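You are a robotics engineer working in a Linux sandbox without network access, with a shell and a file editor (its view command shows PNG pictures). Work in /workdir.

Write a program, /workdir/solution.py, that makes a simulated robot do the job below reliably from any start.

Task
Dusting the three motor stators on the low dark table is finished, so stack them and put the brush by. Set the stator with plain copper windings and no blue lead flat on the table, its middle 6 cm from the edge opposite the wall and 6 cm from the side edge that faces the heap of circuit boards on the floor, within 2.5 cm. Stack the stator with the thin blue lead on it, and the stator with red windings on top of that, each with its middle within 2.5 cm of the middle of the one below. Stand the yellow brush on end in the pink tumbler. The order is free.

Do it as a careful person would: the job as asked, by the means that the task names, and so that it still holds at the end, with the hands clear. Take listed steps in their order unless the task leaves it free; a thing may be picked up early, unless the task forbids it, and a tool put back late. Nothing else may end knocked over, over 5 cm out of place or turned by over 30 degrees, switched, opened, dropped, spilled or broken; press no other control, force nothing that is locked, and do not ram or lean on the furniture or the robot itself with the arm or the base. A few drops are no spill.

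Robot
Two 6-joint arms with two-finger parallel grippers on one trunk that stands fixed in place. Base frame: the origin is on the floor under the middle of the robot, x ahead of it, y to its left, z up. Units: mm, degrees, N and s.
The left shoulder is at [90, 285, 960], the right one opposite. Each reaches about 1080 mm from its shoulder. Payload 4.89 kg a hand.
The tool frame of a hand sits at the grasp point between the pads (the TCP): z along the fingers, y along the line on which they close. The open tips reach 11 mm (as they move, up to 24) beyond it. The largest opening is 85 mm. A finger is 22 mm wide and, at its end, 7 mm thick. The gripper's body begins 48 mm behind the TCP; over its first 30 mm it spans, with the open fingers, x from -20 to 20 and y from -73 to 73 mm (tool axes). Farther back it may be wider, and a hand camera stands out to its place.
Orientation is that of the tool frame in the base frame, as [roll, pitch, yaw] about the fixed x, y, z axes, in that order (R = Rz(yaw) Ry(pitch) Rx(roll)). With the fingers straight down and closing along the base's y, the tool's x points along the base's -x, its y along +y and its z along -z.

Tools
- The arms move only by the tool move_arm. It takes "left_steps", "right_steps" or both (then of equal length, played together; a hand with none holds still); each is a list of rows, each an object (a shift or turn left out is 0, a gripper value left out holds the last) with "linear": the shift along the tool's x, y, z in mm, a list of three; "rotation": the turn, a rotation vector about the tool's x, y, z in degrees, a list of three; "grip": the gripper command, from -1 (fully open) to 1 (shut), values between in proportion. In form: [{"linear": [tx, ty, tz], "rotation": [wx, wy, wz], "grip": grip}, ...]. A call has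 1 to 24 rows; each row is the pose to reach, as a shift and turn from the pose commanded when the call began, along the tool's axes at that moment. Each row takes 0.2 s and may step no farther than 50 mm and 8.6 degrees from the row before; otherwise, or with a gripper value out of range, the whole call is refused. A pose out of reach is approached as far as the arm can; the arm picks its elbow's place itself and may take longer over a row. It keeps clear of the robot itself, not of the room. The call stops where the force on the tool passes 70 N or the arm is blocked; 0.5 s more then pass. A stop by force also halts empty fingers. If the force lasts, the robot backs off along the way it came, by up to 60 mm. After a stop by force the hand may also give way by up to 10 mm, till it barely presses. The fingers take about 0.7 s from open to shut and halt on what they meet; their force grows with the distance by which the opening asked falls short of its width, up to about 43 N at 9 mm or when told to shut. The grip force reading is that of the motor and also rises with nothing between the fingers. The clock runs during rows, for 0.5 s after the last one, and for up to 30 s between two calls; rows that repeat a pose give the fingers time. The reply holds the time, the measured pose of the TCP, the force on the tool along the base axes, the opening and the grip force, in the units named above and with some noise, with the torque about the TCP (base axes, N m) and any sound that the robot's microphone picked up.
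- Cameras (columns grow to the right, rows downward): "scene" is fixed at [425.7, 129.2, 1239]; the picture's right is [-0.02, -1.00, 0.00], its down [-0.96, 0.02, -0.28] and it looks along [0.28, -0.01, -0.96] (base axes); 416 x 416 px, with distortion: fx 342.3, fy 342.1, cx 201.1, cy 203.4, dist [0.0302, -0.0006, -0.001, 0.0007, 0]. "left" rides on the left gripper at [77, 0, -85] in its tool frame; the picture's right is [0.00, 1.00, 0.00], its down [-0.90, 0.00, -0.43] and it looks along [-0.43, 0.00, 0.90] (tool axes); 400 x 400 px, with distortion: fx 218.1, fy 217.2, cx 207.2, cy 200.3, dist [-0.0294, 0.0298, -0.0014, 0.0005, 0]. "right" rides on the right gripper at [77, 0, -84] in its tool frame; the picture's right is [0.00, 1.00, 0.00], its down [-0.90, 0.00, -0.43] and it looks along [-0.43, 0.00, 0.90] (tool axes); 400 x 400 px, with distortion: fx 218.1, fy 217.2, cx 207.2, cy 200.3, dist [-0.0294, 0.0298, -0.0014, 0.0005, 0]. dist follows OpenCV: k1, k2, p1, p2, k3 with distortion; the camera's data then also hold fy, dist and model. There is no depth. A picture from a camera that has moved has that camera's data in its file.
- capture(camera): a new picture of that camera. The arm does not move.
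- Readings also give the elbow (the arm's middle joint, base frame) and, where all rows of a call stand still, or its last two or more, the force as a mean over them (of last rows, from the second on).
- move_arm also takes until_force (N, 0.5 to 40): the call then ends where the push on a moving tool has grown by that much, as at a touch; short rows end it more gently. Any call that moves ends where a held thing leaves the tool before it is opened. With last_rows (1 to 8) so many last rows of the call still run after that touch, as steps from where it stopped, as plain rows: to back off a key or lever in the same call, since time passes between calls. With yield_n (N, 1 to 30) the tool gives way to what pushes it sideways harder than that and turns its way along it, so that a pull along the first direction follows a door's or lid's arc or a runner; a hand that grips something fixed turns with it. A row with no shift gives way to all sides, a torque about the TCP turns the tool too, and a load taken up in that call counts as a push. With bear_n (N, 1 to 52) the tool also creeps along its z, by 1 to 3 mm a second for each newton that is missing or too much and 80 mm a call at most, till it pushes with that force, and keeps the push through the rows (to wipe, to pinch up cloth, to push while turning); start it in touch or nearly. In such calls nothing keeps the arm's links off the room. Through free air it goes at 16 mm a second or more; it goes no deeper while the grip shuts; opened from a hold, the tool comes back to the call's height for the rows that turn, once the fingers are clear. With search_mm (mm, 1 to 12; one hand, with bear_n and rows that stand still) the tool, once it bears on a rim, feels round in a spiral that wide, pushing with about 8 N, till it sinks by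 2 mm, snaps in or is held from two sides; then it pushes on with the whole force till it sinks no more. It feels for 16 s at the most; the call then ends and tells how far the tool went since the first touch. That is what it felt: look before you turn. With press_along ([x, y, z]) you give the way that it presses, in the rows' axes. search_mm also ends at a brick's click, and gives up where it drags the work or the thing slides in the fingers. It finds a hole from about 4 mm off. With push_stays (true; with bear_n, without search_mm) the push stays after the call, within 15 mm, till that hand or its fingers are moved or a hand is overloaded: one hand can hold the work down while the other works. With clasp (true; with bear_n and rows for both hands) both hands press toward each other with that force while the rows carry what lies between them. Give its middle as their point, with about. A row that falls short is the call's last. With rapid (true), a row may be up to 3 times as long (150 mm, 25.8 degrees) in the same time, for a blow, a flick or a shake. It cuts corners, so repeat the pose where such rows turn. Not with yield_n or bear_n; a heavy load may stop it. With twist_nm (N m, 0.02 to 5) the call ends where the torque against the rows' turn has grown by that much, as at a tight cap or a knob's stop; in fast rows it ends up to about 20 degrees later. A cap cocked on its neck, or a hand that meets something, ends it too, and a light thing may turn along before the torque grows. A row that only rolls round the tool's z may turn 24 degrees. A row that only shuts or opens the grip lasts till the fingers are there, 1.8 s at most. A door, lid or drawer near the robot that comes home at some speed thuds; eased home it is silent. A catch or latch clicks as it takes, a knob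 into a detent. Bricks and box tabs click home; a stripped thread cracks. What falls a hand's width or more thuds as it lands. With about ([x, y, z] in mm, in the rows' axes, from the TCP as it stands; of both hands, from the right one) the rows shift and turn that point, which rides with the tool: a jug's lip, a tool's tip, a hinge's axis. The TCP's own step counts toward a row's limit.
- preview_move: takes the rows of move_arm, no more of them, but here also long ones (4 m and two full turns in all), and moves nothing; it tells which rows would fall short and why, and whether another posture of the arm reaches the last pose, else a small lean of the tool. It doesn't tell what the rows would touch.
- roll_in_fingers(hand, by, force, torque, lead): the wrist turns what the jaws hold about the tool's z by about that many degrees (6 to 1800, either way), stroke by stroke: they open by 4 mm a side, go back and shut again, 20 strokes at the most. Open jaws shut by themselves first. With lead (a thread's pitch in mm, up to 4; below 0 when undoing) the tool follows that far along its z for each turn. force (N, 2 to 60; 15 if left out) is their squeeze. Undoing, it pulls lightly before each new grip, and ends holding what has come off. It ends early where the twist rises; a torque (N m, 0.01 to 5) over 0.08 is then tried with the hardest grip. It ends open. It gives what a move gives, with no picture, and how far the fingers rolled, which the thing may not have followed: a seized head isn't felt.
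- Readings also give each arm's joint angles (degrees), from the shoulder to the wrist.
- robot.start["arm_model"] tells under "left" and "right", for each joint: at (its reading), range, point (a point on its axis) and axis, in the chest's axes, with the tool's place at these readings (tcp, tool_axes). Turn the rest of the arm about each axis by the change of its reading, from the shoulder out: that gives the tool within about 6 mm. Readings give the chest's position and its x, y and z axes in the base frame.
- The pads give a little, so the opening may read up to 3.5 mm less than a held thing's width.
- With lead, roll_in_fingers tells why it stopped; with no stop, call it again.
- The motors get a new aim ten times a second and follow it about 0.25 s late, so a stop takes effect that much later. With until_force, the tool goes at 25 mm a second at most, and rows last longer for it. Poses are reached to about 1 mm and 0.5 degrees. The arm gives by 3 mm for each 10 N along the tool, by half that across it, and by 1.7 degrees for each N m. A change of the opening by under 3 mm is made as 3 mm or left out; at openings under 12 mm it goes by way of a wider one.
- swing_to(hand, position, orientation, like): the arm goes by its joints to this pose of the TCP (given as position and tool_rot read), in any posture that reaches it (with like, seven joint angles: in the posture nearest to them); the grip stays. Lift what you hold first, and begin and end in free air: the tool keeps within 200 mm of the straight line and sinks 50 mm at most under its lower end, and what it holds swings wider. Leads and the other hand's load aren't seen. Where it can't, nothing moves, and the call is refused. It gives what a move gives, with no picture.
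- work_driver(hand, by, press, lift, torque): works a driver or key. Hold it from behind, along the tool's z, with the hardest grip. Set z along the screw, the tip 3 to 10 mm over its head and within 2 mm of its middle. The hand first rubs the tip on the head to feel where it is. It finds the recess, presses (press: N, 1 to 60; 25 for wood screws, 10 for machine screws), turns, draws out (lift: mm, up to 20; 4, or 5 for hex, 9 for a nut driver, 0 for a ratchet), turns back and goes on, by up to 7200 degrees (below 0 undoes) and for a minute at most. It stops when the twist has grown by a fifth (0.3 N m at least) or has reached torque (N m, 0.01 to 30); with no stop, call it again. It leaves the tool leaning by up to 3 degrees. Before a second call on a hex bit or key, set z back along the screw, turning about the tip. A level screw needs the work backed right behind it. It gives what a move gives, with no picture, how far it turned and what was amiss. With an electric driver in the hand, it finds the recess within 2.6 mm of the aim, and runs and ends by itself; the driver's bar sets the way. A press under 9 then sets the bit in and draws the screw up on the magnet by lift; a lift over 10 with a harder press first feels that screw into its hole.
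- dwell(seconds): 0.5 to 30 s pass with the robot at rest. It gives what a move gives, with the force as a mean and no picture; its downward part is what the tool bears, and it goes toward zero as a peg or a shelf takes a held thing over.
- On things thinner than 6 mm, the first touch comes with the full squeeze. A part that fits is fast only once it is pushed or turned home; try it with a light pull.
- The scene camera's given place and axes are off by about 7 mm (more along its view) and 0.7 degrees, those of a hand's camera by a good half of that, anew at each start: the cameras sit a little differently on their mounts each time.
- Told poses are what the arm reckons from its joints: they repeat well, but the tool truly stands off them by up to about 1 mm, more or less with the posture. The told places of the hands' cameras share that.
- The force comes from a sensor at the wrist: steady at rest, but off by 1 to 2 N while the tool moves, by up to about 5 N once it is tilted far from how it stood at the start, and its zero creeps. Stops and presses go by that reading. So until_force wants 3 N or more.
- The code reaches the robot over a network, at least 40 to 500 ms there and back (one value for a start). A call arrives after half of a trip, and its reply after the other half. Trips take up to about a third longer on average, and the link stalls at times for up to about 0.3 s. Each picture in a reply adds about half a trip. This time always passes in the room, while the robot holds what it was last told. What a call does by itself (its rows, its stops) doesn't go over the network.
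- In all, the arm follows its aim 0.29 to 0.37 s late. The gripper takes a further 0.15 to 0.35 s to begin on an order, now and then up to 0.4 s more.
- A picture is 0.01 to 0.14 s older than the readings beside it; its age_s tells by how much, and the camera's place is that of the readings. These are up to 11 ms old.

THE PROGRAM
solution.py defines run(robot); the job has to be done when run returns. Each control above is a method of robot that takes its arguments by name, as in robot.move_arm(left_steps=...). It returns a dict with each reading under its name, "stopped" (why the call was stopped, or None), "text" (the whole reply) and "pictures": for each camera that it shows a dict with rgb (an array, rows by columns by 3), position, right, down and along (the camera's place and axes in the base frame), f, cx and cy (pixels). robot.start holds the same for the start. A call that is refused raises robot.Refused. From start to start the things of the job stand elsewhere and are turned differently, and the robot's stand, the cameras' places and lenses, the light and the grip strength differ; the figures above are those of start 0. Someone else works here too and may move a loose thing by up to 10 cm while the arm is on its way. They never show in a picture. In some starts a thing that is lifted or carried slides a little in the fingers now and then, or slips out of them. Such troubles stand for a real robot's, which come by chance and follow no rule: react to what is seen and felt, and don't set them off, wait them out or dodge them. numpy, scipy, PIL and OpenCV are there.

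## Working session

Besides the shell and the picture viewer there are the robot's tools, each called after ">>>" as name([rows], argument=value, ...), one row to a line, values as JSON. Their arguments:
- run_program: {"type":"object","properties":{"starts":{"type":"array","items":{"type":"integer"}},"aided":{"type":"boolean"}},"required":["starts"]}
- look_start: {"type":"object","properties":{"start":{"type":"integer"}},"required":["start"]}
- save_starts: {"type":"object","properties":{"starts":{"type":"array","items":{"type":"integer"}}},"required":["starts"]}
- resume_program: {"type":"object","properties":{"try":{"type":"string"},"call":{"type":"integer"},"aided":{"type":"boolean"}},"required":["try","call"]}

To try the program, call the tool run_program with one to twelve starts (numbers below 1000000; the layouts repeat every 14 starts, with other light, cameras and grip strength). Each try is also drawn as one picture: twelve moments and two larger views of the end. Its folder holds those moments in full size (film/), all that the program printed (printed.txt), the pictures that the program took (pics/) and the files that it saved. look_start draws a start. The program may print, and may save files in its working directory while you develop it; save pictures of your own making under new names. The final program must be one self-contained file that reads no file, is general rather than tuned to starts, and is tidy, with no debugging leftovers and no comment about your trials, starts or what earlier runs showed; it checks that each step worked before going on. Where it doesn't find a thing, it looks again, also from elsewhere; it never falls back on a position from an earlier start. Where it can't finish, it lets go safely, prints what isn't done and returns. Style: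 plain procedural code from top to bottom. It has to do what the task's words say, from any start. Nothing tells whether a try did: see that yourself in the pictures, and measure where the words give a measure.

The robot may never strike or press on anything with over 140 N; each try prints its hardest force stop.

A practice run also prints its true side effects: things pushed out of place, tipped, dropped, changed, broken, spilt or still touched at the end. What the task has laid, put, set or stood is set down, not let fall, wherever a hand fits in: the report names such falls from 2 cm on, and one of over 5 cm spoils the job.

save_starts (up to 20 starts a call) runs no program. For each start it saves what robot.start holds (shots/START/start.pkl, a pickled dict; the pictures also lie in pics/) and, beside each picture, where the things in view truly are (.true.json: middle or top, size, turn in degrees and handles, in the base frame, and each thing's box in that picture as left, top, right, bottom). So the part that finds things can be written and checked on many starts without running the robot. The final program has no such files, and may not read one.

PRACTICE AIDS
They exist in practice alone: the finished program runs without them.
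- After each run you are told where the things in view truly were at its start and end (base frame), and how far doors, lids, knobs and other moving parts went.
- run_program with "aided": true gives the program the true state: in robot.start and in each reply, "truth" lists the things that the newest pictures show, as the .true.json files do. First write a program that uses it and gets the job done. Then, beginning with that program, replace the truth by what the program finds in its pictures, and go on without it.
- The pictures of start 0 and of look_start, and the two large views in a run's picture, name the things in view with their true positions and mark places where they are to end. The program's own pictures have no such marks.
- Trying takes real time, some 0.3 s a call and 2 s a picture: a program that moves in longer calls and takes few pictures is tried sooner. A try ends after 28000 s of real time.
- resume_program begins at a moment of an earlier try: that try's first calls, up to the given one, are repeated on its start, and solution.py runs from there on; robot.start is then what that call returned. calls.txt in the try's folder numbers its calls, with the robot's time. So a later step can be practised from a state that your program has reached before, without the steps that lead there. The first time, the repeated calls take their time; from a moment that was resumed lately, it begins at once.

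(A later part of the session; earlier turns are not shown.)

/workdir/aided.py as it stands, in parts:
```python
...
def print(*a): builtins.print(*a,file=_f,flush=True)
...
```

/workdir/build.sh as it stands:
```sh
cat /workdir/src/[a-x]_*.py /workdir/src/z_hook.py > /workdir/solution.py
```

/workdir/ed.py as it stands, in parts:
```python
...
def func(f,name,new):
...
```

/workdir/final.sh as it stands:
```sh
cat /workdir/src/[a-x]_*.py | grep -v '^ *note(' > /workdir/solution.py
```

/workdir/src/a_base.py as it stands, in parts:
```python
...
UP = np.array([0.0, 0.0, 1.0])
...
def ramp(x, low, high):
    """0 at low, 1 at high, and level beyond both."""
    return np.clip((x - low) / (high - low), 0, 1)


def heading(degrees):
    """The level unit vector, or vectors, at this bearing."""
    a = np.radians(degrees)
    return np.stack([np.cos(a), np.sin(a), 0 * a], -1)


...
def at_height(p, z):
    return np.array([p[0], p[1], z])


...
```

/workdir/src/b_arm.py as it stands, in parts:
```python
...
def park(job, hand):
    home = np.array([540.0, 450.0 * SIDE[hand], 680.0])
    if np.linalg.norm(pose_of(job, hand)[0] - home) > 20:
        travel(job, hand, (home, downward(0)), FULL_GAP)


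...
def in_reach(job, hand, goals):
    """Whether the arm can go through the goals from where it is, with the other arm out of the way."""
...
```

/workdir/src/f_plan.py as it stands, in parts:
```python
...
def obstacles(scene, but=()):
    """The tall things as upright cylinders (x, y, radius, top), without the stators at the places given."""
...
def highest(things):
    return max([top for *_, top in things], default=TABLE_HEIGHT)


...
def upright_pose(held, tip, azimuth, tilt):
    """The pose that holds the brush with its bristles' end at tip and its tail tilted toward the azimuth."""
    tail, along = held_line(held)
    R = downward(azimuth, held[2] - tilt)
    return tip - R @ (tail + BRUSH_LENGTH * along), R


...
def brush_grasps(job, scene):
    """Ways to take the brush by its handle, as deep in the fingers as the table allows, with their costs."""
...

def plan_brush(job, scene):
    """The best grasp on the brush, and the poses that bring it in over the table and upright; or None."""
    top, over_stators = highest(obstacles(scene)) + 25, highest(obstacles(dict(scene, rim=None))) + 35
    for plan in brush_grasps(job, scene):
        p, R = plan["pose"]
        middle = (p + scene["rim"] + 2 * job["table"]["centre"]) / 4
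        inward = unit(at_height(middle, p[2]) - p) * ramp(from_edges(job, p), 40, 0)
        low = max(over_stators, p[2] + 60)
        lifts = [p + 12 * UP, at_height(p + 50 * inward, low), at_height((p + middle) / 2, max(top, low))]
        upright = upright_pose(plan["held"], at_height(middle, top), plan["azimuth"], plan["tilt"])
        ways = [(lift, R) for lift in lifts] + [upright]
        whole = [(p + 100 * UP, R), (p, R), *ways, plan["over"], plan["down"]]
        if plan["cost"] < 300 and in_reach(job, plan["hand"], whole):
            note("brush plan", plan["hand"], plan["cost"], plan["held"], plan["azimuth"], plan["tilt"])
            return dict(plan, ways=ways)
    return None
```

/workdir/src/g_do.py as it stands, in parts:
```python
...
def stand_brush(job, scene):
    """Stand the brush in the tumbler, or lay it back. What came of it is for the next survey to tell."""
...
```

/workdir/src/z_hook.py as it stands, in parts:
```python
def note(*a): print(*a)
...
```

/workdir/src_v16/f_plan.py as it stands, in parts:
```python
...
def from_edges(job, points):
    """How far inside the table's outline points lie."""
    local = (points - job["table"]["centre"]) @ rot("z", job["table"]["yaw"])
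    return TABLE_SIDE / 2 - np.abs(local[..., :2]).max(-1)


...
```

```bash
cd /workdir && cat src/hook_ins.txt; echo ------; cat src/hook_lay.txt; echo ------; cat src/hook_plain.txt; echo -----; cat src/collect.py; cat ed.py
```

```text
def note(*a): print(*a)
def run(robot):
    import base64, pickle
    job, scene, plan = pickle.loads(base64.b64decode("gASVewsAAAAAAAB9lCiMBW1vdW50lH2UKIwFcmlnaHSUjBZudW1weS5fY29yZS5tdWx0aWFycmF5lIwMX3JlY29uc3RydWN0lJOUjAVudW1weZSMB25kYXJyYXmUk5RLAIWUQwFilIeUUpQoSwFLBoWUaAeMBWR0eXBllJOUjAJmOJSJiIeUUpQoSwOMATyUTk5OSv////9K/////0sAdJRiiUMw2HobQvtrk7+88+NgtHEXQAAAAAAAABTAXW7xJAKO2z8b08pPvYLEv3Ql1QJjFMi/lHSUYowEbGVmdJRoBmgJSwCFlGgLh5RSlChLAUsGhZRoE4lDMDIJbOKO5a0/xyMHRj9hA0AAAAAAAAAiwJi8kicE98M/8yIIr2WA1r+HFu/xHTSrP5R0lGJ1jAZjb2xvdXKUfZQoaANoBmgJSwCFlGgLh5RSlChLAUsDhZRoEIwCZjSUiYiHlFKUKEsDaBROTk5K/////0r/////SwB0lGKJQwwlboxAuqqIQB5ChUCUdJRiaBhoBmgJSwCFlGgLh5RSlChLAUsDhZRoJ4lDDIrVkUCysIxAepWIQJR0lGJ1jAV0YWJsZZR9lCiMBXNjb3JllGgEjAZzY2FsYXKUk5RoEIwCZjSUiYiHlFKUKEsDaBROTk5K/////0r/////SwB0lGJDBHbrgz+UhpRSlIwDeWF3lGg1aBCMAmY4lImIh5RSlChLA2gUTk5OSv////9K/////0sAdJRiQwhmZmZmZmbmP5SGlFKUjAZjZW50cmWUaAZoCUsAhZRoC4eUUpQoSwFLA4WUaBOJQxjOX++xHNCGQCkqrwSOn2dAAAAAAADAckCUdJRidYwNZmFpbGVkIGdyYXNwc5RdlHV9lCiMB3N0YXRvcnOUfZQojANyZWSUfZQojAZjZW50cmWUaAZoCUsAhZRoC4eUUpQoSwFLA4WUaECJQxh1Sd+Yj6iGQLBoIQGV83BA7oD5xN/NdECUdJRijAZyYWRpdXOUaDVoQEMIjoXt4bU4PECUhpRSlIwFc2NvcmWUaDVoQEMIFDZ1SLDi6T+UhpRSlIwHcmVkbmVzc5RHP8ijbEtF8oGMCGJsdWVuZXNzlGg1aDhDBAAAAACUhpRSlIwEa2luZJRoUYwEZm9vdJRHQHLAAAAAAAB1jAZjb3BwZXKUfZQoaFNoBmgJSwCFlGgLh5RSlChLAUsDhZRoQIlDGOViOXAp7INA7e9axdSsXkCkex5msmJ1QJR0lGJoWmg1aEBDCCkjJ49+0T5AlIaUUpRoXmg1aEBDCEyqgbihieg/lIaUUpRoYkc/oPkFn4TiGGhjaDVoOEMEAAAAAJSGlFKUaGdoaWhoR0BywAAAAAAAdYwEYmx1ZZR9lChoU2gGaAlLAIWUaAuHlFKUKEsBSwOFlGhAiUMYiEY0kHX/hkBoKT6uXB05QLe9ZsDZ/nRAlHSUYmhaaDVoQEMI2nkzvx3aO0CUhpRSlGheaDVoQEMIliU/ni9y5D+UhpRSlGhiRz+IAOnKEyrgaGNoNWg4QwTzOsE7lIaUUpRoZ2h6aGhHQHLAAAAAAAB1dYwHY2x1dHRlcpRoBmgJSwCFlGgLh5RSlChLAUsFSwOGlGgTiUN4MFDhWMejgECgVxOqgOIqwAAAAAAAYHNAgh9tTpWjgEAg0G46lOImwAAAAAAAYHNA1O74Q2OjgECQSMrKp+IiwAAAAAAAYHNAJb6EOTGjgEAggku2dsUdwAAAAAAAYHNAd40QL/+igEAgcwLXncUVwAAAAAAAYHNAlHSUYowDcmltlGgGaAlLAIWUaAuHlFKUKEsBSwOFlGgTiUMYzl/vsRwwikCkqLwSOH5AQAAAAAAA4HhAlHSUYowOc3RhbmRpbmcgYnJ1c2iUTowLbHlpbmcgYnJ1c2iUfZQojAF4lGgGaAlLAIWUaAuHlFKUKEsBSwWFlGhAiUMon5jdit3bgECPFGAER6hmQLxI6v1YFHNANlThDmcGJ0A0PLNWXuL1P5R0lGKMBGxpZXOUjARmbGF0lGheaD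VoQEMIYNQqAGAV6j+UhpRSlHV1fZQojARjb3N0lGg1aEBDCOXV+HMt0DNAlIaUUpSMBWxvb2tzlF2UKGgGaAlLAIWUaAuHlFKUKEsBSwOFlGhAiUMYo3/lB0z5hkCu/BpFky4TwKDICvY5VIFAlHSUYmgGaAlLAIWUaAuHlFKUKEsBSwNLA4aUaECJQ0jib5WOT+7kv0jvDMzpHtI/GhP1tRVy5j9XP2pldrfIP9esrZDHsO4/wIGwbl+Byr+BacjgP2fnvwAAAAAAAAAAK5yMOe7S5b+UdJRihpRoBmgJSwCFlGgLh5RSlChLAUsDhZRoQIlDGOJYOwdgIYhA/zUaCWskXkCgyAr2OVSBQJR0lGJoBmgJSwCFlGgLh5RSlChLAUsDSwOGlGhAiUNI4m+Vjk/u5L9I7wzM6R7SPxoT9bUVcuY/Vz9qZXa3yD/XrK2Qx7DuP8CBsG5fgcq/gWnI4D9n578AAAAAAAAAACucjDnu0uW/lHSUYoaUZYwEb3ZlcpRoBmgJSwCFlGgLh5RSlChLAUsDhZRoQIlDGB3s4axoYIpAvZSyOi40P0CgyAr2OVSBQJR0lGJoBmgJSwCFlGgLh5RSlChLAUsDSwOGlGhAiUNI4m+Vjk/u5L9I7wzM6R7SPxoT9bUVcuY/Vz9qZXa3yD/XrK2Qx7DuP8CBsG5fgcq/gWnI4D9n578AAAAAAAAAACucjDnu0uW/lHSUYoaUjARkb3dulGgGaAlLAIWUaAuHlFKUKEsBSwOFlGhAiUMYHezhrGhgikC9lLI6LjQ/QECRFexzOHtAlHSUYmgGaAlLAIWUaAuHlFKUKEsBSwNLA4aUaECJQ0jib5WOT+7kv0jvDMzpHtI/GhP1tRVy5j9XP2pldrfIP9esrZDHsO4/wIGwbl+Byr+BacjgP2fnvwAAAAAAAAAAK5yMOe7S5b+UdJRihpSMB2F6aW11dGiUaDVoQEMIX7aX449yMMCUhpRSlIwEdGlsdJRLCIwEaGFuZJSMBGxlZnSUjARwb3NllGgGaAlLAIWUaAuHlFKUKEsBSwOFlGhAiUMYcBf14zuIfkC+b+XHE1xlQFnLN7q+a3NAlHSUYmgGaAlLAIWUaAuHlFKUKEsBSwNLA4aUaECJQ0gsW2J7fK/pP4e0H4Dli8k/78fUfTT84T/H5ldpK+3EP2cLksAvW++/otWb00JOvT94SXz4vFriPwd7rwICP5Q8SIcVWX426r+UdJRihpSMBGhlbGSUaAZoCUsAhZRoC4eUUpQoSwFLA4WUaECJQxgAAAAAAABAQAAAAAAAABxAAAAAAACAS0CUdJRijAVicnVzaJRoBmgJSwCFlGgLh5RSlChLAUsFhZRoQIlDKJ+Y3Yrd24BAjxRgBEeoZkAAAAAAABBzQDZU4Q5nBidAAAAAAAAAAACUdJRijAR3YXlzlF2UKGgGaAlLAIWUaAuHlFKUKEsBSwOFlGhAiUMYcBf14zuIfkC+b+XHE1xlQFnLN7q+K3RAlHSUYmj1hpRoBmgJSwCFlGgLh5RSlChLAUsDhZRoQIlDGNK/9K4q0YBASf4S0BuaZEAAAAAAADB4QJR0lGJo9YaUaAZoCUsAhZRoC4eUUpQoSwFLA4WUaECJQxhAW/Z5nYSCQKYVsZ5hxWNAAAAAAABwekCUdJRiaPWGlGgGaAlLAIWUaAuHlFKUKEsBSwOFlGhAiUMYXzPM1YMmhkCZumOyqrthQKDICvY5VIFAlHSUYmgGaAlLAIWUaAuHlFKUKEsBSwNLA4aUaECJQ0jib5WOT+7kv0jvDMzpHtI/GhP1tRVy5j9XP2pldrfIP9esrZDHsO4/wIGwbl+Byr+BacjgP2fnvwAAAAAAAAAAK5yMOe7S5b+UdJRihpRldYeULg=="))
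    job.update(robot=robot, reading=robot.start)
    stands, held = insert_brush(job, scene, "left", plan["held"])
    print(stands, held)
    set_gap(job, "left", BRUSH_GAP); p, R = pose_of(job, "left"); move(job, "left", (p - 80 * R[:, 2], R), step=20)
    park(job, "left")
------

def note(*a): print(*a)
def run(robot):
    import base64, pickle
    job, scene, plan = pickle.loads(base64.b64decode("gASVewsAAAAAAAB9lCiMBW1vdW50lH2UKIwFcmlnaHSUjBZudW1weS5fY29yZS5tdWx0aWFycmF5lIwMX3JlY29uc3RydWN0lJOUjAVudW1weZSMB25kYXJyYXmUk5RLAIWUQwFilIeUUpQoSwFLBoWUaAeMBWR0eXBllJOUjAJmOJSJiIeUUpQoSwOMATyUTk5OSv////9K/////0sAdJRiiUMw2HobQvtrk7+88+NgtHEXQAAAAAAAABTAXW7xJAKO2z8b08pPvYLEv3Ql1QJjFMi/lHSUYowEbGVmdJRoBmgJSwCFlGgLh5RSlChLAUsGhZRoE4lDMDIJbOKO5a0/xyMHRj9hA0AAAAAAAAAiwJi8kicE98M/8yIIr2WA1r+HFu/xHTSrP5R0lGJ1jAZjb2xvdXKUfZQoaANoBmgJSwCFlGgLh5RSlChLAUsDhZRoEIwCZjSUiYiHlFKUKEsDaBROTk5K/////0r/////SwB0lGKJQwwlboxAuqqIQB5ChUCUdJRiaBhoBmgJSwCFlGgLh5RSlChLAUsDhZRoJ4lDDIrVkUCysIxAepWIQJR0lGJ1jAV0YWJsZZR9lCiMBXNjb3JllGgEjAZzY2FsYXKUk5RoEIwCZjSUiYiHlFKUKEsDaBROTk5K/////0r/////SwB0lGJDBHbrgz+UhpRSlIwDeWF3lGg1aBCMAmY4lImIh5RSlChLA2gUTk5OSv////9K/////0sAdJRiQwhmZmZmZmbmP5SGlFKUjAZjZW50cmWUaAZoCUsAhZRoC4eUUpQoSwFLA4WUaBOJQxjOX++xHNCGQCkqrwSOn2dAAAAAAADAckCUdJRidYwNZmFpbGVkIGdyYXNwc5RdlHV9lCiMB3N0YXRvcnOUfZQojANyZWSUfZQojAZjZW50cmWUaAZoCUsAhZRoC4eUUpQoSwFLA4WUaECJQxh1Sd+Yj6iGQLBoIQGV83BA7oD5xN/NdECUdJRijAZyYWRpdXOUaDVoQEMIjoXt4bU4PECUhpRSlIwFc2NvcmWUaDVoQEMIFDZ1SLDi6T+UhpRSlIwHcmVkbmVzc5RHP8ijbEtF8oGMCGJsdWVuZXNzlGg1aDhDBAAAAACUhpRSlIwEa2luZJRoUYwEZm9vdJRHQHLAAAAAAAB1jAZjb3BwZXKUfZQoaFNoBmgJSwCFlGgLh5RSlChLAUsDhZRoQIlDGOViOXAp7INA7e9axdSsXkCkex5msmJ1QJR0lGJoWmg1aEBDCCkjJ49+0T5AlIaUUpRoXmg1aEBDCEyqgbihieg/lIaUUpRoYkc/oPkFn4TiGGhjaDVoOEMEAAAAAJSGlFKUaGdoaWhoR0BywAAAAAAAdYwEYmx1ZZR9lChoU2gGaAlLAIWUaAuHlFKUKEsBSwOFlGhAiUMYiEY0kHX/hkBoKT6uXB05QLe9ZsDZ/nRAlHSUYmhaaDVoQEMI2nkzvx3aO0CUhpRSlGheaDVoQEMIliU/ni9y5D+UhpRSlGhiRz+IAOnKEyrgaGNoNWg4QwTzOsE7lIaUUpRoZ2h6aGhHQHLAAAAAAAB1dYwHY2x1dHRlcpRoBmgJSwCFlGgLh5RSlChLAUsFSwOGlGgTiUN4MFDhWMejgECgVxOqgOIqwAAAAAAAYHNAgh9tTpWjgEAg0G46lOImwAAAAAAAYHNA1O74Q2OjgECQSMrKp+IiwAAAAAAAYHNAJb6EOTGjgEAggku2dsUdwAAAAAAAYHNAd40QL/+igEAgcwLXncUVwAAAAAAAYHNAlHSUYowDcmltlGgGaAlLAIWUaAuHlFKUKEsBSwOFlGgTiUMYzl/vsRwwikCkqLwSOH5AQAAAAAAA4HhAlHSUYowOc3RhbmRpbmcgYnJ1c2iUTowLbHlpbmcgYnJ1c2iUfZQojAF4lGgGaAlLAIWUaAuHlFKUKEsBSwWFlGhAiUMon5jdit3bgECPFGAER6hmQLxI6v1YFHNANlThDmc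GJ0A0PLNWXuL1P5R0lGKMBGxpZXOUjARmbGF0lGheaDVoQEMIYNQqAGAV6j+UhpRSlHV1fZQojARjb3N0lGg1aEBDCOXV+HMt0DNAlIaUUpSMBWxvb2tzlF2UKGgGaAlLAIWUaAuHlFKUKEsBSwOFlGhAiUMYo3/lB0z5hkCu/BpFky4TwKDICvY5VIFAlHSUYmgGaAlLAIWUaAuHlFKUKEsBSwNLA4aUaECJQ0jib5WOT+7kv0jvDMzpHtI/GhP1tRVy5j9XP2pldrfIP9esrZDHsO4/wIGwbl+Byr+BacjgP2fnvwAAAAAAAAAAK5yMOe7S5b+UdJRihpRoBmgJSwCFlGgLh5RSlChLAUsDhZRoQIlDGOJYOwdgIYhA/zUaCWskXkCgyAr2OVSBQJR0lGJoBmgJSwCFlGgLh5RSlChLAUsDSwOGlGhAiUNI4m+Vjk/u5L9I7wzM6R7SPxoT9bUVcuY/Vz9qZXa3yD/XrK2Qx7DuP8CBsG5fgcq/gWnI4D9n578AAAAAAAAAACucjDnu0uW/lHSUYoaUZYwEb3ZlcpRoBmgJSwCFlGgLh5RSlChLAUsDhZRoQIlDGB3s4axoYIpAvZSyOi40P0CgyAr2OVSBQJR0lGJoBmgJSwCFlGgLh5RSlChLAUsDSwOGlGhAiUNI4m+Vjk/u5L9I7wzM6R7SPxoT9bUVcuY/Vz9qZXa3yD/XrK2Qx7DuP8CBsG5fgcq/gWnI4D9n578AAAAAAAAAACucjDnu0uW/lHSUYoaUjARkb3dulGgGaAlLAIWUaAuHlFKUKEsBSwOFlGhAiUMYHezhrGhgikC9lLI6LjQ/QECRFexzOHtAlHSUYmgGaAlLAIWUaAuHlFKUKEsBSwNLA4aUaECJQ0jib5WOT+7kv0jvDMzpHtI/GhP1tRVy5j9XP2pldrfIP9esrZDHsO4/wIGwbl+Byr+BacjgP2fnvwAAAAAAAAAAK5yMOe7S5b+UdJRihpSMB2F6aW11dGiUaDVoQEMIX7aX449yMMCUhpRSlIwEdGlsdJRLCIwEaGFuZJSMBGxlZnSUjARwb3NllGgGaAlLAIWUaAuHlFKUKEsBSwOFlGhAiUMYcBf14zuIfkC+b+XHE1xlQFnLN7q+a3NAlHSUYmgGaAlLAIWUaAuHlFKUKEsBSwNLA4aUaECJQ0gsW2J7fK/pP4e0H4Dli8k/78fUfTT84T/H5ldpK+3EP2cLksAvW++/otWb00JOvT94SXz4vFriPwd7rwICP5Q8SIcVWX426r+UdJRihpSMBGhlbGSUaAZoCUsAhZRoC4eUUpQoSwFLA4WUaECJQxgAAAAAAABAQAAAAAAAABxAAAAAAACAS0CUdJRijAVicnVzaJRoBmgJSwCFlGgLh5RSlChLAUsFhZRoQIlDKJ+Y3Yrd24BAjxRgBEeoZkAAAAAAABBzQDZU4Q5nBidAAAAAAAAAAACUdJRijAR3YXlzlF2UKGgGaAlLAIWUaAuHlFKUKEsBSwOFlGhAiUMYcBf14zuIfkC+b+XHE1xlQFnLN7q+K3RAlHSUYmj1hpRoBmgJSwCFlGgLh5RSlChLAUsDhZRoQIlDGNK/9K4q0YBASf4S0BuaZEAAAAAAADB4QJR0lGJo9YaUaAZoCUsAhZRoC4eUUpQoSwFLA4WUaECJQxhAW/Z5nYSCQKYVsZ5hxWNAAAAAAABwekCUdJRiaPWGlGgGaAlLAIWUaAuHlFKUKEsBSwOFlGhAiUMYXzPM1YMmhkCZumOyqrthQKDICvY5VIFAlHSUYmgGaAlLAIWUaAuHlFKUKEsBSwNLA4aUaECJQ0jib5WOT+7kv0jvDMzpHtI/GhP1tRVy5j9XP2pldrfIP9esrZDHsO4/wIGwbl+Byr+BacjgP2fnvwAAAAAAAAAAK5yMOe7S5b+UdJRihpRldYeULg=="))
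    job.update(robot=robot, reading=robot.start)
    globals()["lower_brush"] = lambda *a: False
    stands, held = insert_brush(job, scene, "left", plan["held"])
    print(stands, held)
    lay_brush_back(job, plan, plan["ways"][::-1], held)
    print(job["reading"]["left_position"], job["reading"]["left_tool_rot"], job["reading"]["stopped"], plan["pose"][0])
    let_go(job, "left", BRUSH_GAP)
    park(job, "left")
------


# ---- development recorder
import pickle as _pickle, types as _types
_inner_run = run


def run(robot):
    log = [("start", {}, robot.start)]

    def wrap(name):
        def call(**kw):
            try:
                out = getattr(robot, name)(**kw)
            except robot.Refused as e:
                log.append((name, kw, {"refused": str(e)}))
                raise
            log.append((name, kw, out))
            return out
        return call
    proxy = _types.SimpleNamespace(start=robot.start, Refused=robot.Refused,
                                   **{n: wrap(n) for n in ("move_arm", "capture", "preview_move", "dwell", "swing_to")})
    try:
        _inner_run(proxy)
    finally:
        _pickle.dump(log, open("log.pkl", "wb"))
        open("notes.txt", "w").write("\n".join(_NOTES) + "\n")


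_NOTES = []


def _fmt(x):
    if isinstance(x, (float, np.floating)): return "%.2f" % x if abs(x) < 10 else "%.1f" % x
    if isinstance(x, np.ndarray): return "[" + " ".join("%.1f" % v for v in x.ravel()) + "]"
    if isinstance(x, (list, tuple)): return "(" + " ".join(map(_fmt, x)) + ")"
    return str(x)[:60]


def note(*a):
    _NOTES.append(" ".join(map(_fmt, a)))
-----


def run(robot):
    job = {"robot": robot, "reading": robot.start}
    st = robot.start
    pics = [prepare(st["pictures"]["scene"])] + [prepare(st["pictures"][h], (*pose_of(job, h), gap_of(job, h))) for h in SIDE]
    _, yaw, centre = fit_table(pics, np.array([700, 0, 300.]), range(-20, 21, 4), 400, 5)
    T = {t['name']: t for t in st['truth']}
    for hand in SIDE:
        park(job, hand)
    for hand in ("right", "left"):
        az = bearing(centre - shoulder(hand)) + 10 * SIDE[hand]
        for d in (-135, -45, 45, 135):
            r = move(job, hand, viewpoint(hand, centre - 125 * heading(az + d) + 380 * UP, centre, az + d))
            if r: print(hand, d, r)
            T.update({t['name']: t for t in robot.capture(camera=hand)['truth']})
        if hand == 'right': park(job, hand)
    for n in ('copper stator', 'red stator', 'stator with a blue lead'):
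        c = np.array(T[n]['centre']) - 11 * heading(T[n]['yaw']) * ('blue' in n)
        az = bearing(c - shoulder(hand)) + 10
        for d in (-60, 60):
            r = move(job, hand, viewpoint(hand, c - 60 * heading(az + d) + 250 * UP, c, az + d))
            if r: print(hand, n, d, r)
            robot.capture(camera=hand)
def sub(f,a,b):
    f='/workdir/src/'+f; s=open(f).read(); assert s.count(a)==1,(f,a,s.count(a)); open(f,'w').write(s.replace(a,b))
def func(f,name,new):
    "replace a top-level function; returns the old text"
    import re
    f='/workdir/src/'+f; s=open(f).read(); i=s.index('def '+name+'(')
    m=re.search(r'\n\n\n(?=\S)',s[i:]); j=i+m.start()+1 if m else len(s)
    old=s[i:j]
    s=s[:i]+new.strip('\n')+'\n'+s[j:] if new.strip() else s[:i].rstrip('\n')+'\n'+s[j:]
    open(f,'w').write(s); return old
```

```bash
cd /workdir && cp -r src src_v20 && python3 - <<'E'
from ed import *
func('f_plan.py','plan_brush','''
def plan_brush(job, scene):
    """The best grasp on the brush, and the poses that bring it in over the table and upright; or None.

    The lift is so steep that bristles which droop to the table sweep no farther than where they lay.
    """
    top, over_stators = highest(obstacles(scene)) + 25, highest(obstacles(dict(scene, rim=None))) + 35
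    for plan in brush_grasps(job, scene):
        p, R = plan["pose"]
        middle = (p + scene["rim"] + 2 * job["table"]["centre"]) / 4
        inward = heading(plan["brush"][3]) * ramp(from_edges(job, p), 40, 0)
        lifts = [p + 12 * UP, at_height(p + 25 * inward, max(over_stators, p[2] + 75)),
                 at_height((p + middle) / 2, max(top, p[2] + 150))]
        upright = upright_pose(plan["held"], at_height(middle, top), plan["azimuth"], plan["tilt"])
        ways = [(lift, R) for lift in lifts] + [upright]
        whole = [(p + 100 * UP, R), (p, R), *ways, plan["over"], plan["down"]]
        if plan["cost"] < 300 and in_reach(job, plan["hand"], whole):
            note("brush plan", plan["hand"], plan["cost"], plan["held"], plan["azimuth"], plan["tilt"])
            return dict(plan, ways=ways)
    return None
''')
s=open('src/hook_ins.txt').read()
head=s[:s.index('    stands, held = insert_brush')]
open('src/hook_lift.txt','w').write(head+'''    old = plan
    globals()["grasp_brush"] = lambda *a: True
    globals()["in_reach"] = lambda *a: True
    _carry = carry
    def traced(job, hand, *a):
        out = _carry(job, hand, *a)
        print(job["reading"]["left_position"], [([round(v) for v in t["centre"]], round(t["tilt"])) for t in job["reading"].get("truth", []) if "brush" in t["name"]])
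        return out
    globals()["carry"] = traced
    stand_brush(job, scene)
    park(job, "left")
''')
E
cp src/hook_lift.txt src/z_hook.py; sh build.sh; python3 -c "import solution"
```

```text
(no output)
```

>>> resume_program(try="018_start0", call=115, aided=true)

```text
start 0: the program ran to its end; ended at 254 s after 13 calls; force stops 0; side effects: none; picture: runs/021_start0/film.png
truly, at the start (base frame, mm): copper stator middle [639.0, 125.0, 326.0], turned -107.0 degrees; low table middle [732.0, 190.0, 150.0], turned -90.0 degrees; stator with a blue lead middle [723.0, 21.0, 324.0], turned -156.0 degrees; red stator middle [725.0, 271.0, 319.0], turned -128.0 degrees; yellow brush middle [544.0, 183.0, 305.0], turned 12.0 degrees; pink tumbler middle [838.0, 34.0, 349.0], turned 87.0 degrees; small red screwdriver middle [724.0, 358.0, 306.0], turned 8.0 degrees; plastic lever middle [668.0, 338.0, 303.0], turned 7.0 degrees; yellow screwdriver middle [788.0, 278.0, 309.0], turned -45.0 degrees; brown screwdriver middle [716.0, 211.0, 313.0], turned -32.0 degrees; remote control middle [814.0, 290.0, 311.0], turned -49.0 degrees; adapter cord middle [928.0, -16.0, 391.0]; small dark blue capacitor middle [648.0, 227.0, 305.0], turned -20.0 degrees; pale blue box capacitor middle [633.0, 231.0, 302.0], turned -38.0 degrees; white capacitor middle [608.0, 232.0, 303.0], turned -82.0 degrees; ceramic resistor middle [657.0, 218.0, 302.0], turned 2.0 degrees
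truly, at the end (base frame, mm): copper stator middle [639.0, 125.0, 326.0], turned -107.0 degrees; low table middle [732.0, 190.0, 150.0], turned -90.0 degrees; stator with a blue lead middle [723.0, 21.0, 324.0], turned -156.0 degrees; red stator middle [725.0, 271.0, 319.0], turned -128.0 degrees; yellow brush middle [855.0, 27.0, 382.0], turned 164.0 degrees; pink tumbler middle [838.0, 34.0, 349.0], turned 87.0 degrees; plastic lever middle [668.0, 338.0, 303.0], turned 7.0 degrees; small red screwdriver middle [724.0, 358.0, 306.0], turned 8.0 degrees; brown screwdriver middle [716.0, 211.0, 313.0], turned -32.0 degrees; white capacitor middle [608.0, 232.0, 303.0], turned -82.0 degrees; pale blue box capacitor middle [633.0, 231.0, 302.0], turned -38.0 degrees; yellow screwdriver middle [788.0, 278.0, 309.0], turned -45.0 degrees
brush plan left 19.813193557978497 [32.  7. 55.] -16.447508072413594 8
[488.5, 171.6, 322.8] [([541, 183, 317], 0)]
[512.3, 175.5, 387.6] [([551, 184, 349], 34)]
[592.9, 157.9, 461.1] [([631, 166, 422], 34)]
[708.2, 142.6, 554.7] [([740, 133, 511], 117)]
[735.3, -5.4, 555.0] [([767, -15, 511], 116)]
held [35.36947658  6.61274812 17.05599781] 1.979431021171746
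look [-2.  2.  0.] 0.59353304 -16.447508072413594 8 -3.366666852517159
[847.4, 30.5, 552.5] [([847, 31, 497], 79)]
in [847.51309158  30.18179411 433.9479478 ] [848.1  29.6 438.8] 425.9205075939912 stopped in row 9 (left hand): the force on the tool changed by as much as was asked; the commanded pose now lies on the row's line, as far along as the tool got
hidden 1.0 0.0
```

```bash
cd /workdir && sed 's/^    old = plan$/    globals()["lower_brush"] = lambda *a: False/' src/hook_lift.txt > src/z_hook.py; sh build.sh; python3 -c "import solution"; tail -14 src/z_hook.py | cut -c1-100
```

```text
    import base64, pickle
    job, scene, plan = pickle.loads(base64.b64decode("gASVewsAAAAAAAB9lCiMBW1vdW50lH2UKIwFcmlnaHSUjB
    job.update(robot=robot, reading=robot.start)
    globals()["lower_brush"] = lambda *a: False
    globals()["grasp_brush"] = lambda *a: True
    globals()["in_reach"] = lambda *a: True
    _carry = carry
    def traced(job, hand, *a):
        out = _carry(job, hand, *a)
        print(job["reading"]["left_position"], [([round(v) for v in t["centre"]], round(t["tilt"])) 
        return out
    globals()["carry"] = traced
    stand_brush(job, scene)
    park(job, "left")
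```

>>> resume_program(try="018_start0", call=115, aided=true)

```text
start 0: the program ran to its end; ended at 275 s after 25 calls; force stops 0; side effects: none; picture: runs/022_start0/film.png
truly, at the start (base frame, mm): copper stator middle [639.0, 125.0, 326.0], turned -107.0 degrees; low table middle [732.0, 190.0, 150.0], turned -90.0 degrees; stator with a blue lead middle [723.0, 21.0, 324.0], turned -156.0 degrees; red stator middle [725.0, 271.0, 319.0], turned -128.0 degrees; yellow brush middle [544.0, 183.0, 305.0], turned 12.0 degrees; pink tumbler middle [838.0, 34.0, 349.0], turned 87.0 degrees; small red screwdriver middle [724.0, 358.0, 306.0], turned 8.0 degrees; plastic lever middle [668.0, 338.0, 303.0], turned 7.0 degrees; yellow screwdriver middle [788.0, 278.0, 309.0], turned -45.0 degrees; brown screwdriver middle [716.0, 211.0, 313.0], turned -32.0 degrees; remote control middle [814.0, 290.0, 311.0], turned -49.0 degrees; adapter cord middle [928.0, -16.0, 391.0]; small dark blue capacitor middle [648.0, 227.0, 305.0], turned -20.0 degrees; pale blue box capacitor middle [633.0, 231.0, 302.0], turned -38.0 degrees; white capacitor middle [608.0, 232.0, 303.0], turned -82.0 degrees; ceramic resistor middle [657.0, 218.0, 302.0], turned 2.0 degrees
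truly, at the end (base frame, mm): copper stator middle [639.0, 125.0, 326.0], turned -107.0 degrees; low table middle [732.0, 190.0, 150.0], turned -90.0 degrees; stator with a blue lead middle [723.0, 21.0, 324.0], turned -156.0 degrees; red stator middle [725.0, 271.0, 319.0], turned -128.0 degrees; yellow brush middle [536.0, 183.0, 305.0], turned 14.0 degrees; pink tumbler middle [838.0, 34.0, 349.0], turned 87.0 degrees; plastic lever middle [668.0, 338.0, 303.0], turned 7.0 degrees; small red screwdriver middle [724.0, 358.0, 306.0], turned 8.0 degrees; brown screwdriver middle [716.0, 211.0, 313.0], turned -32.0 degrees; white capacitor middle [608.0, 232.0, 303.0], turned -82.0 degrees; yellow screwdriver middle [788.0, 278.0, 309.0], turned -45.0 degrees; pale blue box capacitor middle [633.0, 231.0, 302.0], turned -38.0 degrees
brush plan left 19.813193557978497 [32.  7. 55.] -16.447508072413594 8
[488.5, 171.4, 322.9] [([541, 183, 317], 0)]
[512.5, 175.4, 387.0] [([565, 187, 381], 0)]
[592.6, 158.8, 460.8] [([642, 169, 454], 0)]
[708.8, 141.4, 554.2] [([710, 141, 508], 83)]
[734.8, -4.7, 555.0] [([735, -5, 508], 83)]
held [36.21715796  6.35588981 52.61236328] 0.3407877089392577
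look [-2.  0.  0.] 0.59191704 -16.447508072413594 8 -3.366666852517159
[772.6, 120.8, 550.6] [([772, 121, 504], 81)]
held [36.8966678  6.1063799 52.8896643] 0.0577391925907426
look [-2.  0.  0.] 0.6173005 -16.447508072413594 8 -3.5714266624586117
[735.2, -5.2, 549.5] [([735, -5, 505], 81)]
held [38.34678043  5.72122622 52.31741713] 0.11350647815649484
look [-2.  2.  0.] 0.59749496 -16.447508072413594 8 -3.4563164705729097
[772.4, 120.7, 547.1] [([771, 121, 502], 80)]
held [38.48549123  5.75393732 52.37205583] 0.004499100765679506
look [-2.  0.  0.] 0.6133121 -16.447508072413594 8 -3.4578313281884334
[735.1, -5.0, 548.2] [([734, -5, 503], 80)]
held [38.08001615  5.63709114 52.18231407] 0.05164990854001763
look [-2.  2.  0.] 0.6044555 -16.447508072413594 8 -3.4411321927201644
[772.9, 120.5, 548.4] [([772, 121, 503], 80)]
held [37.91868981  5.60063017 52.23407924] 0.005759465998714504
look [-2.  0.  0.] 0.613979 -16.447508072413594 8 -3.4942593403489868
[513.0, 176.2, 386.8] [([555, 185, 382], 11)]
```

```bash
cd /workdir && sh final.sh && awk 'length>120' solution.py; grep -n "note\|pickle\|open(" solution.py; wc -l solution.py; python3 -c "import solution"
```

```text
1235 solution.py
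```

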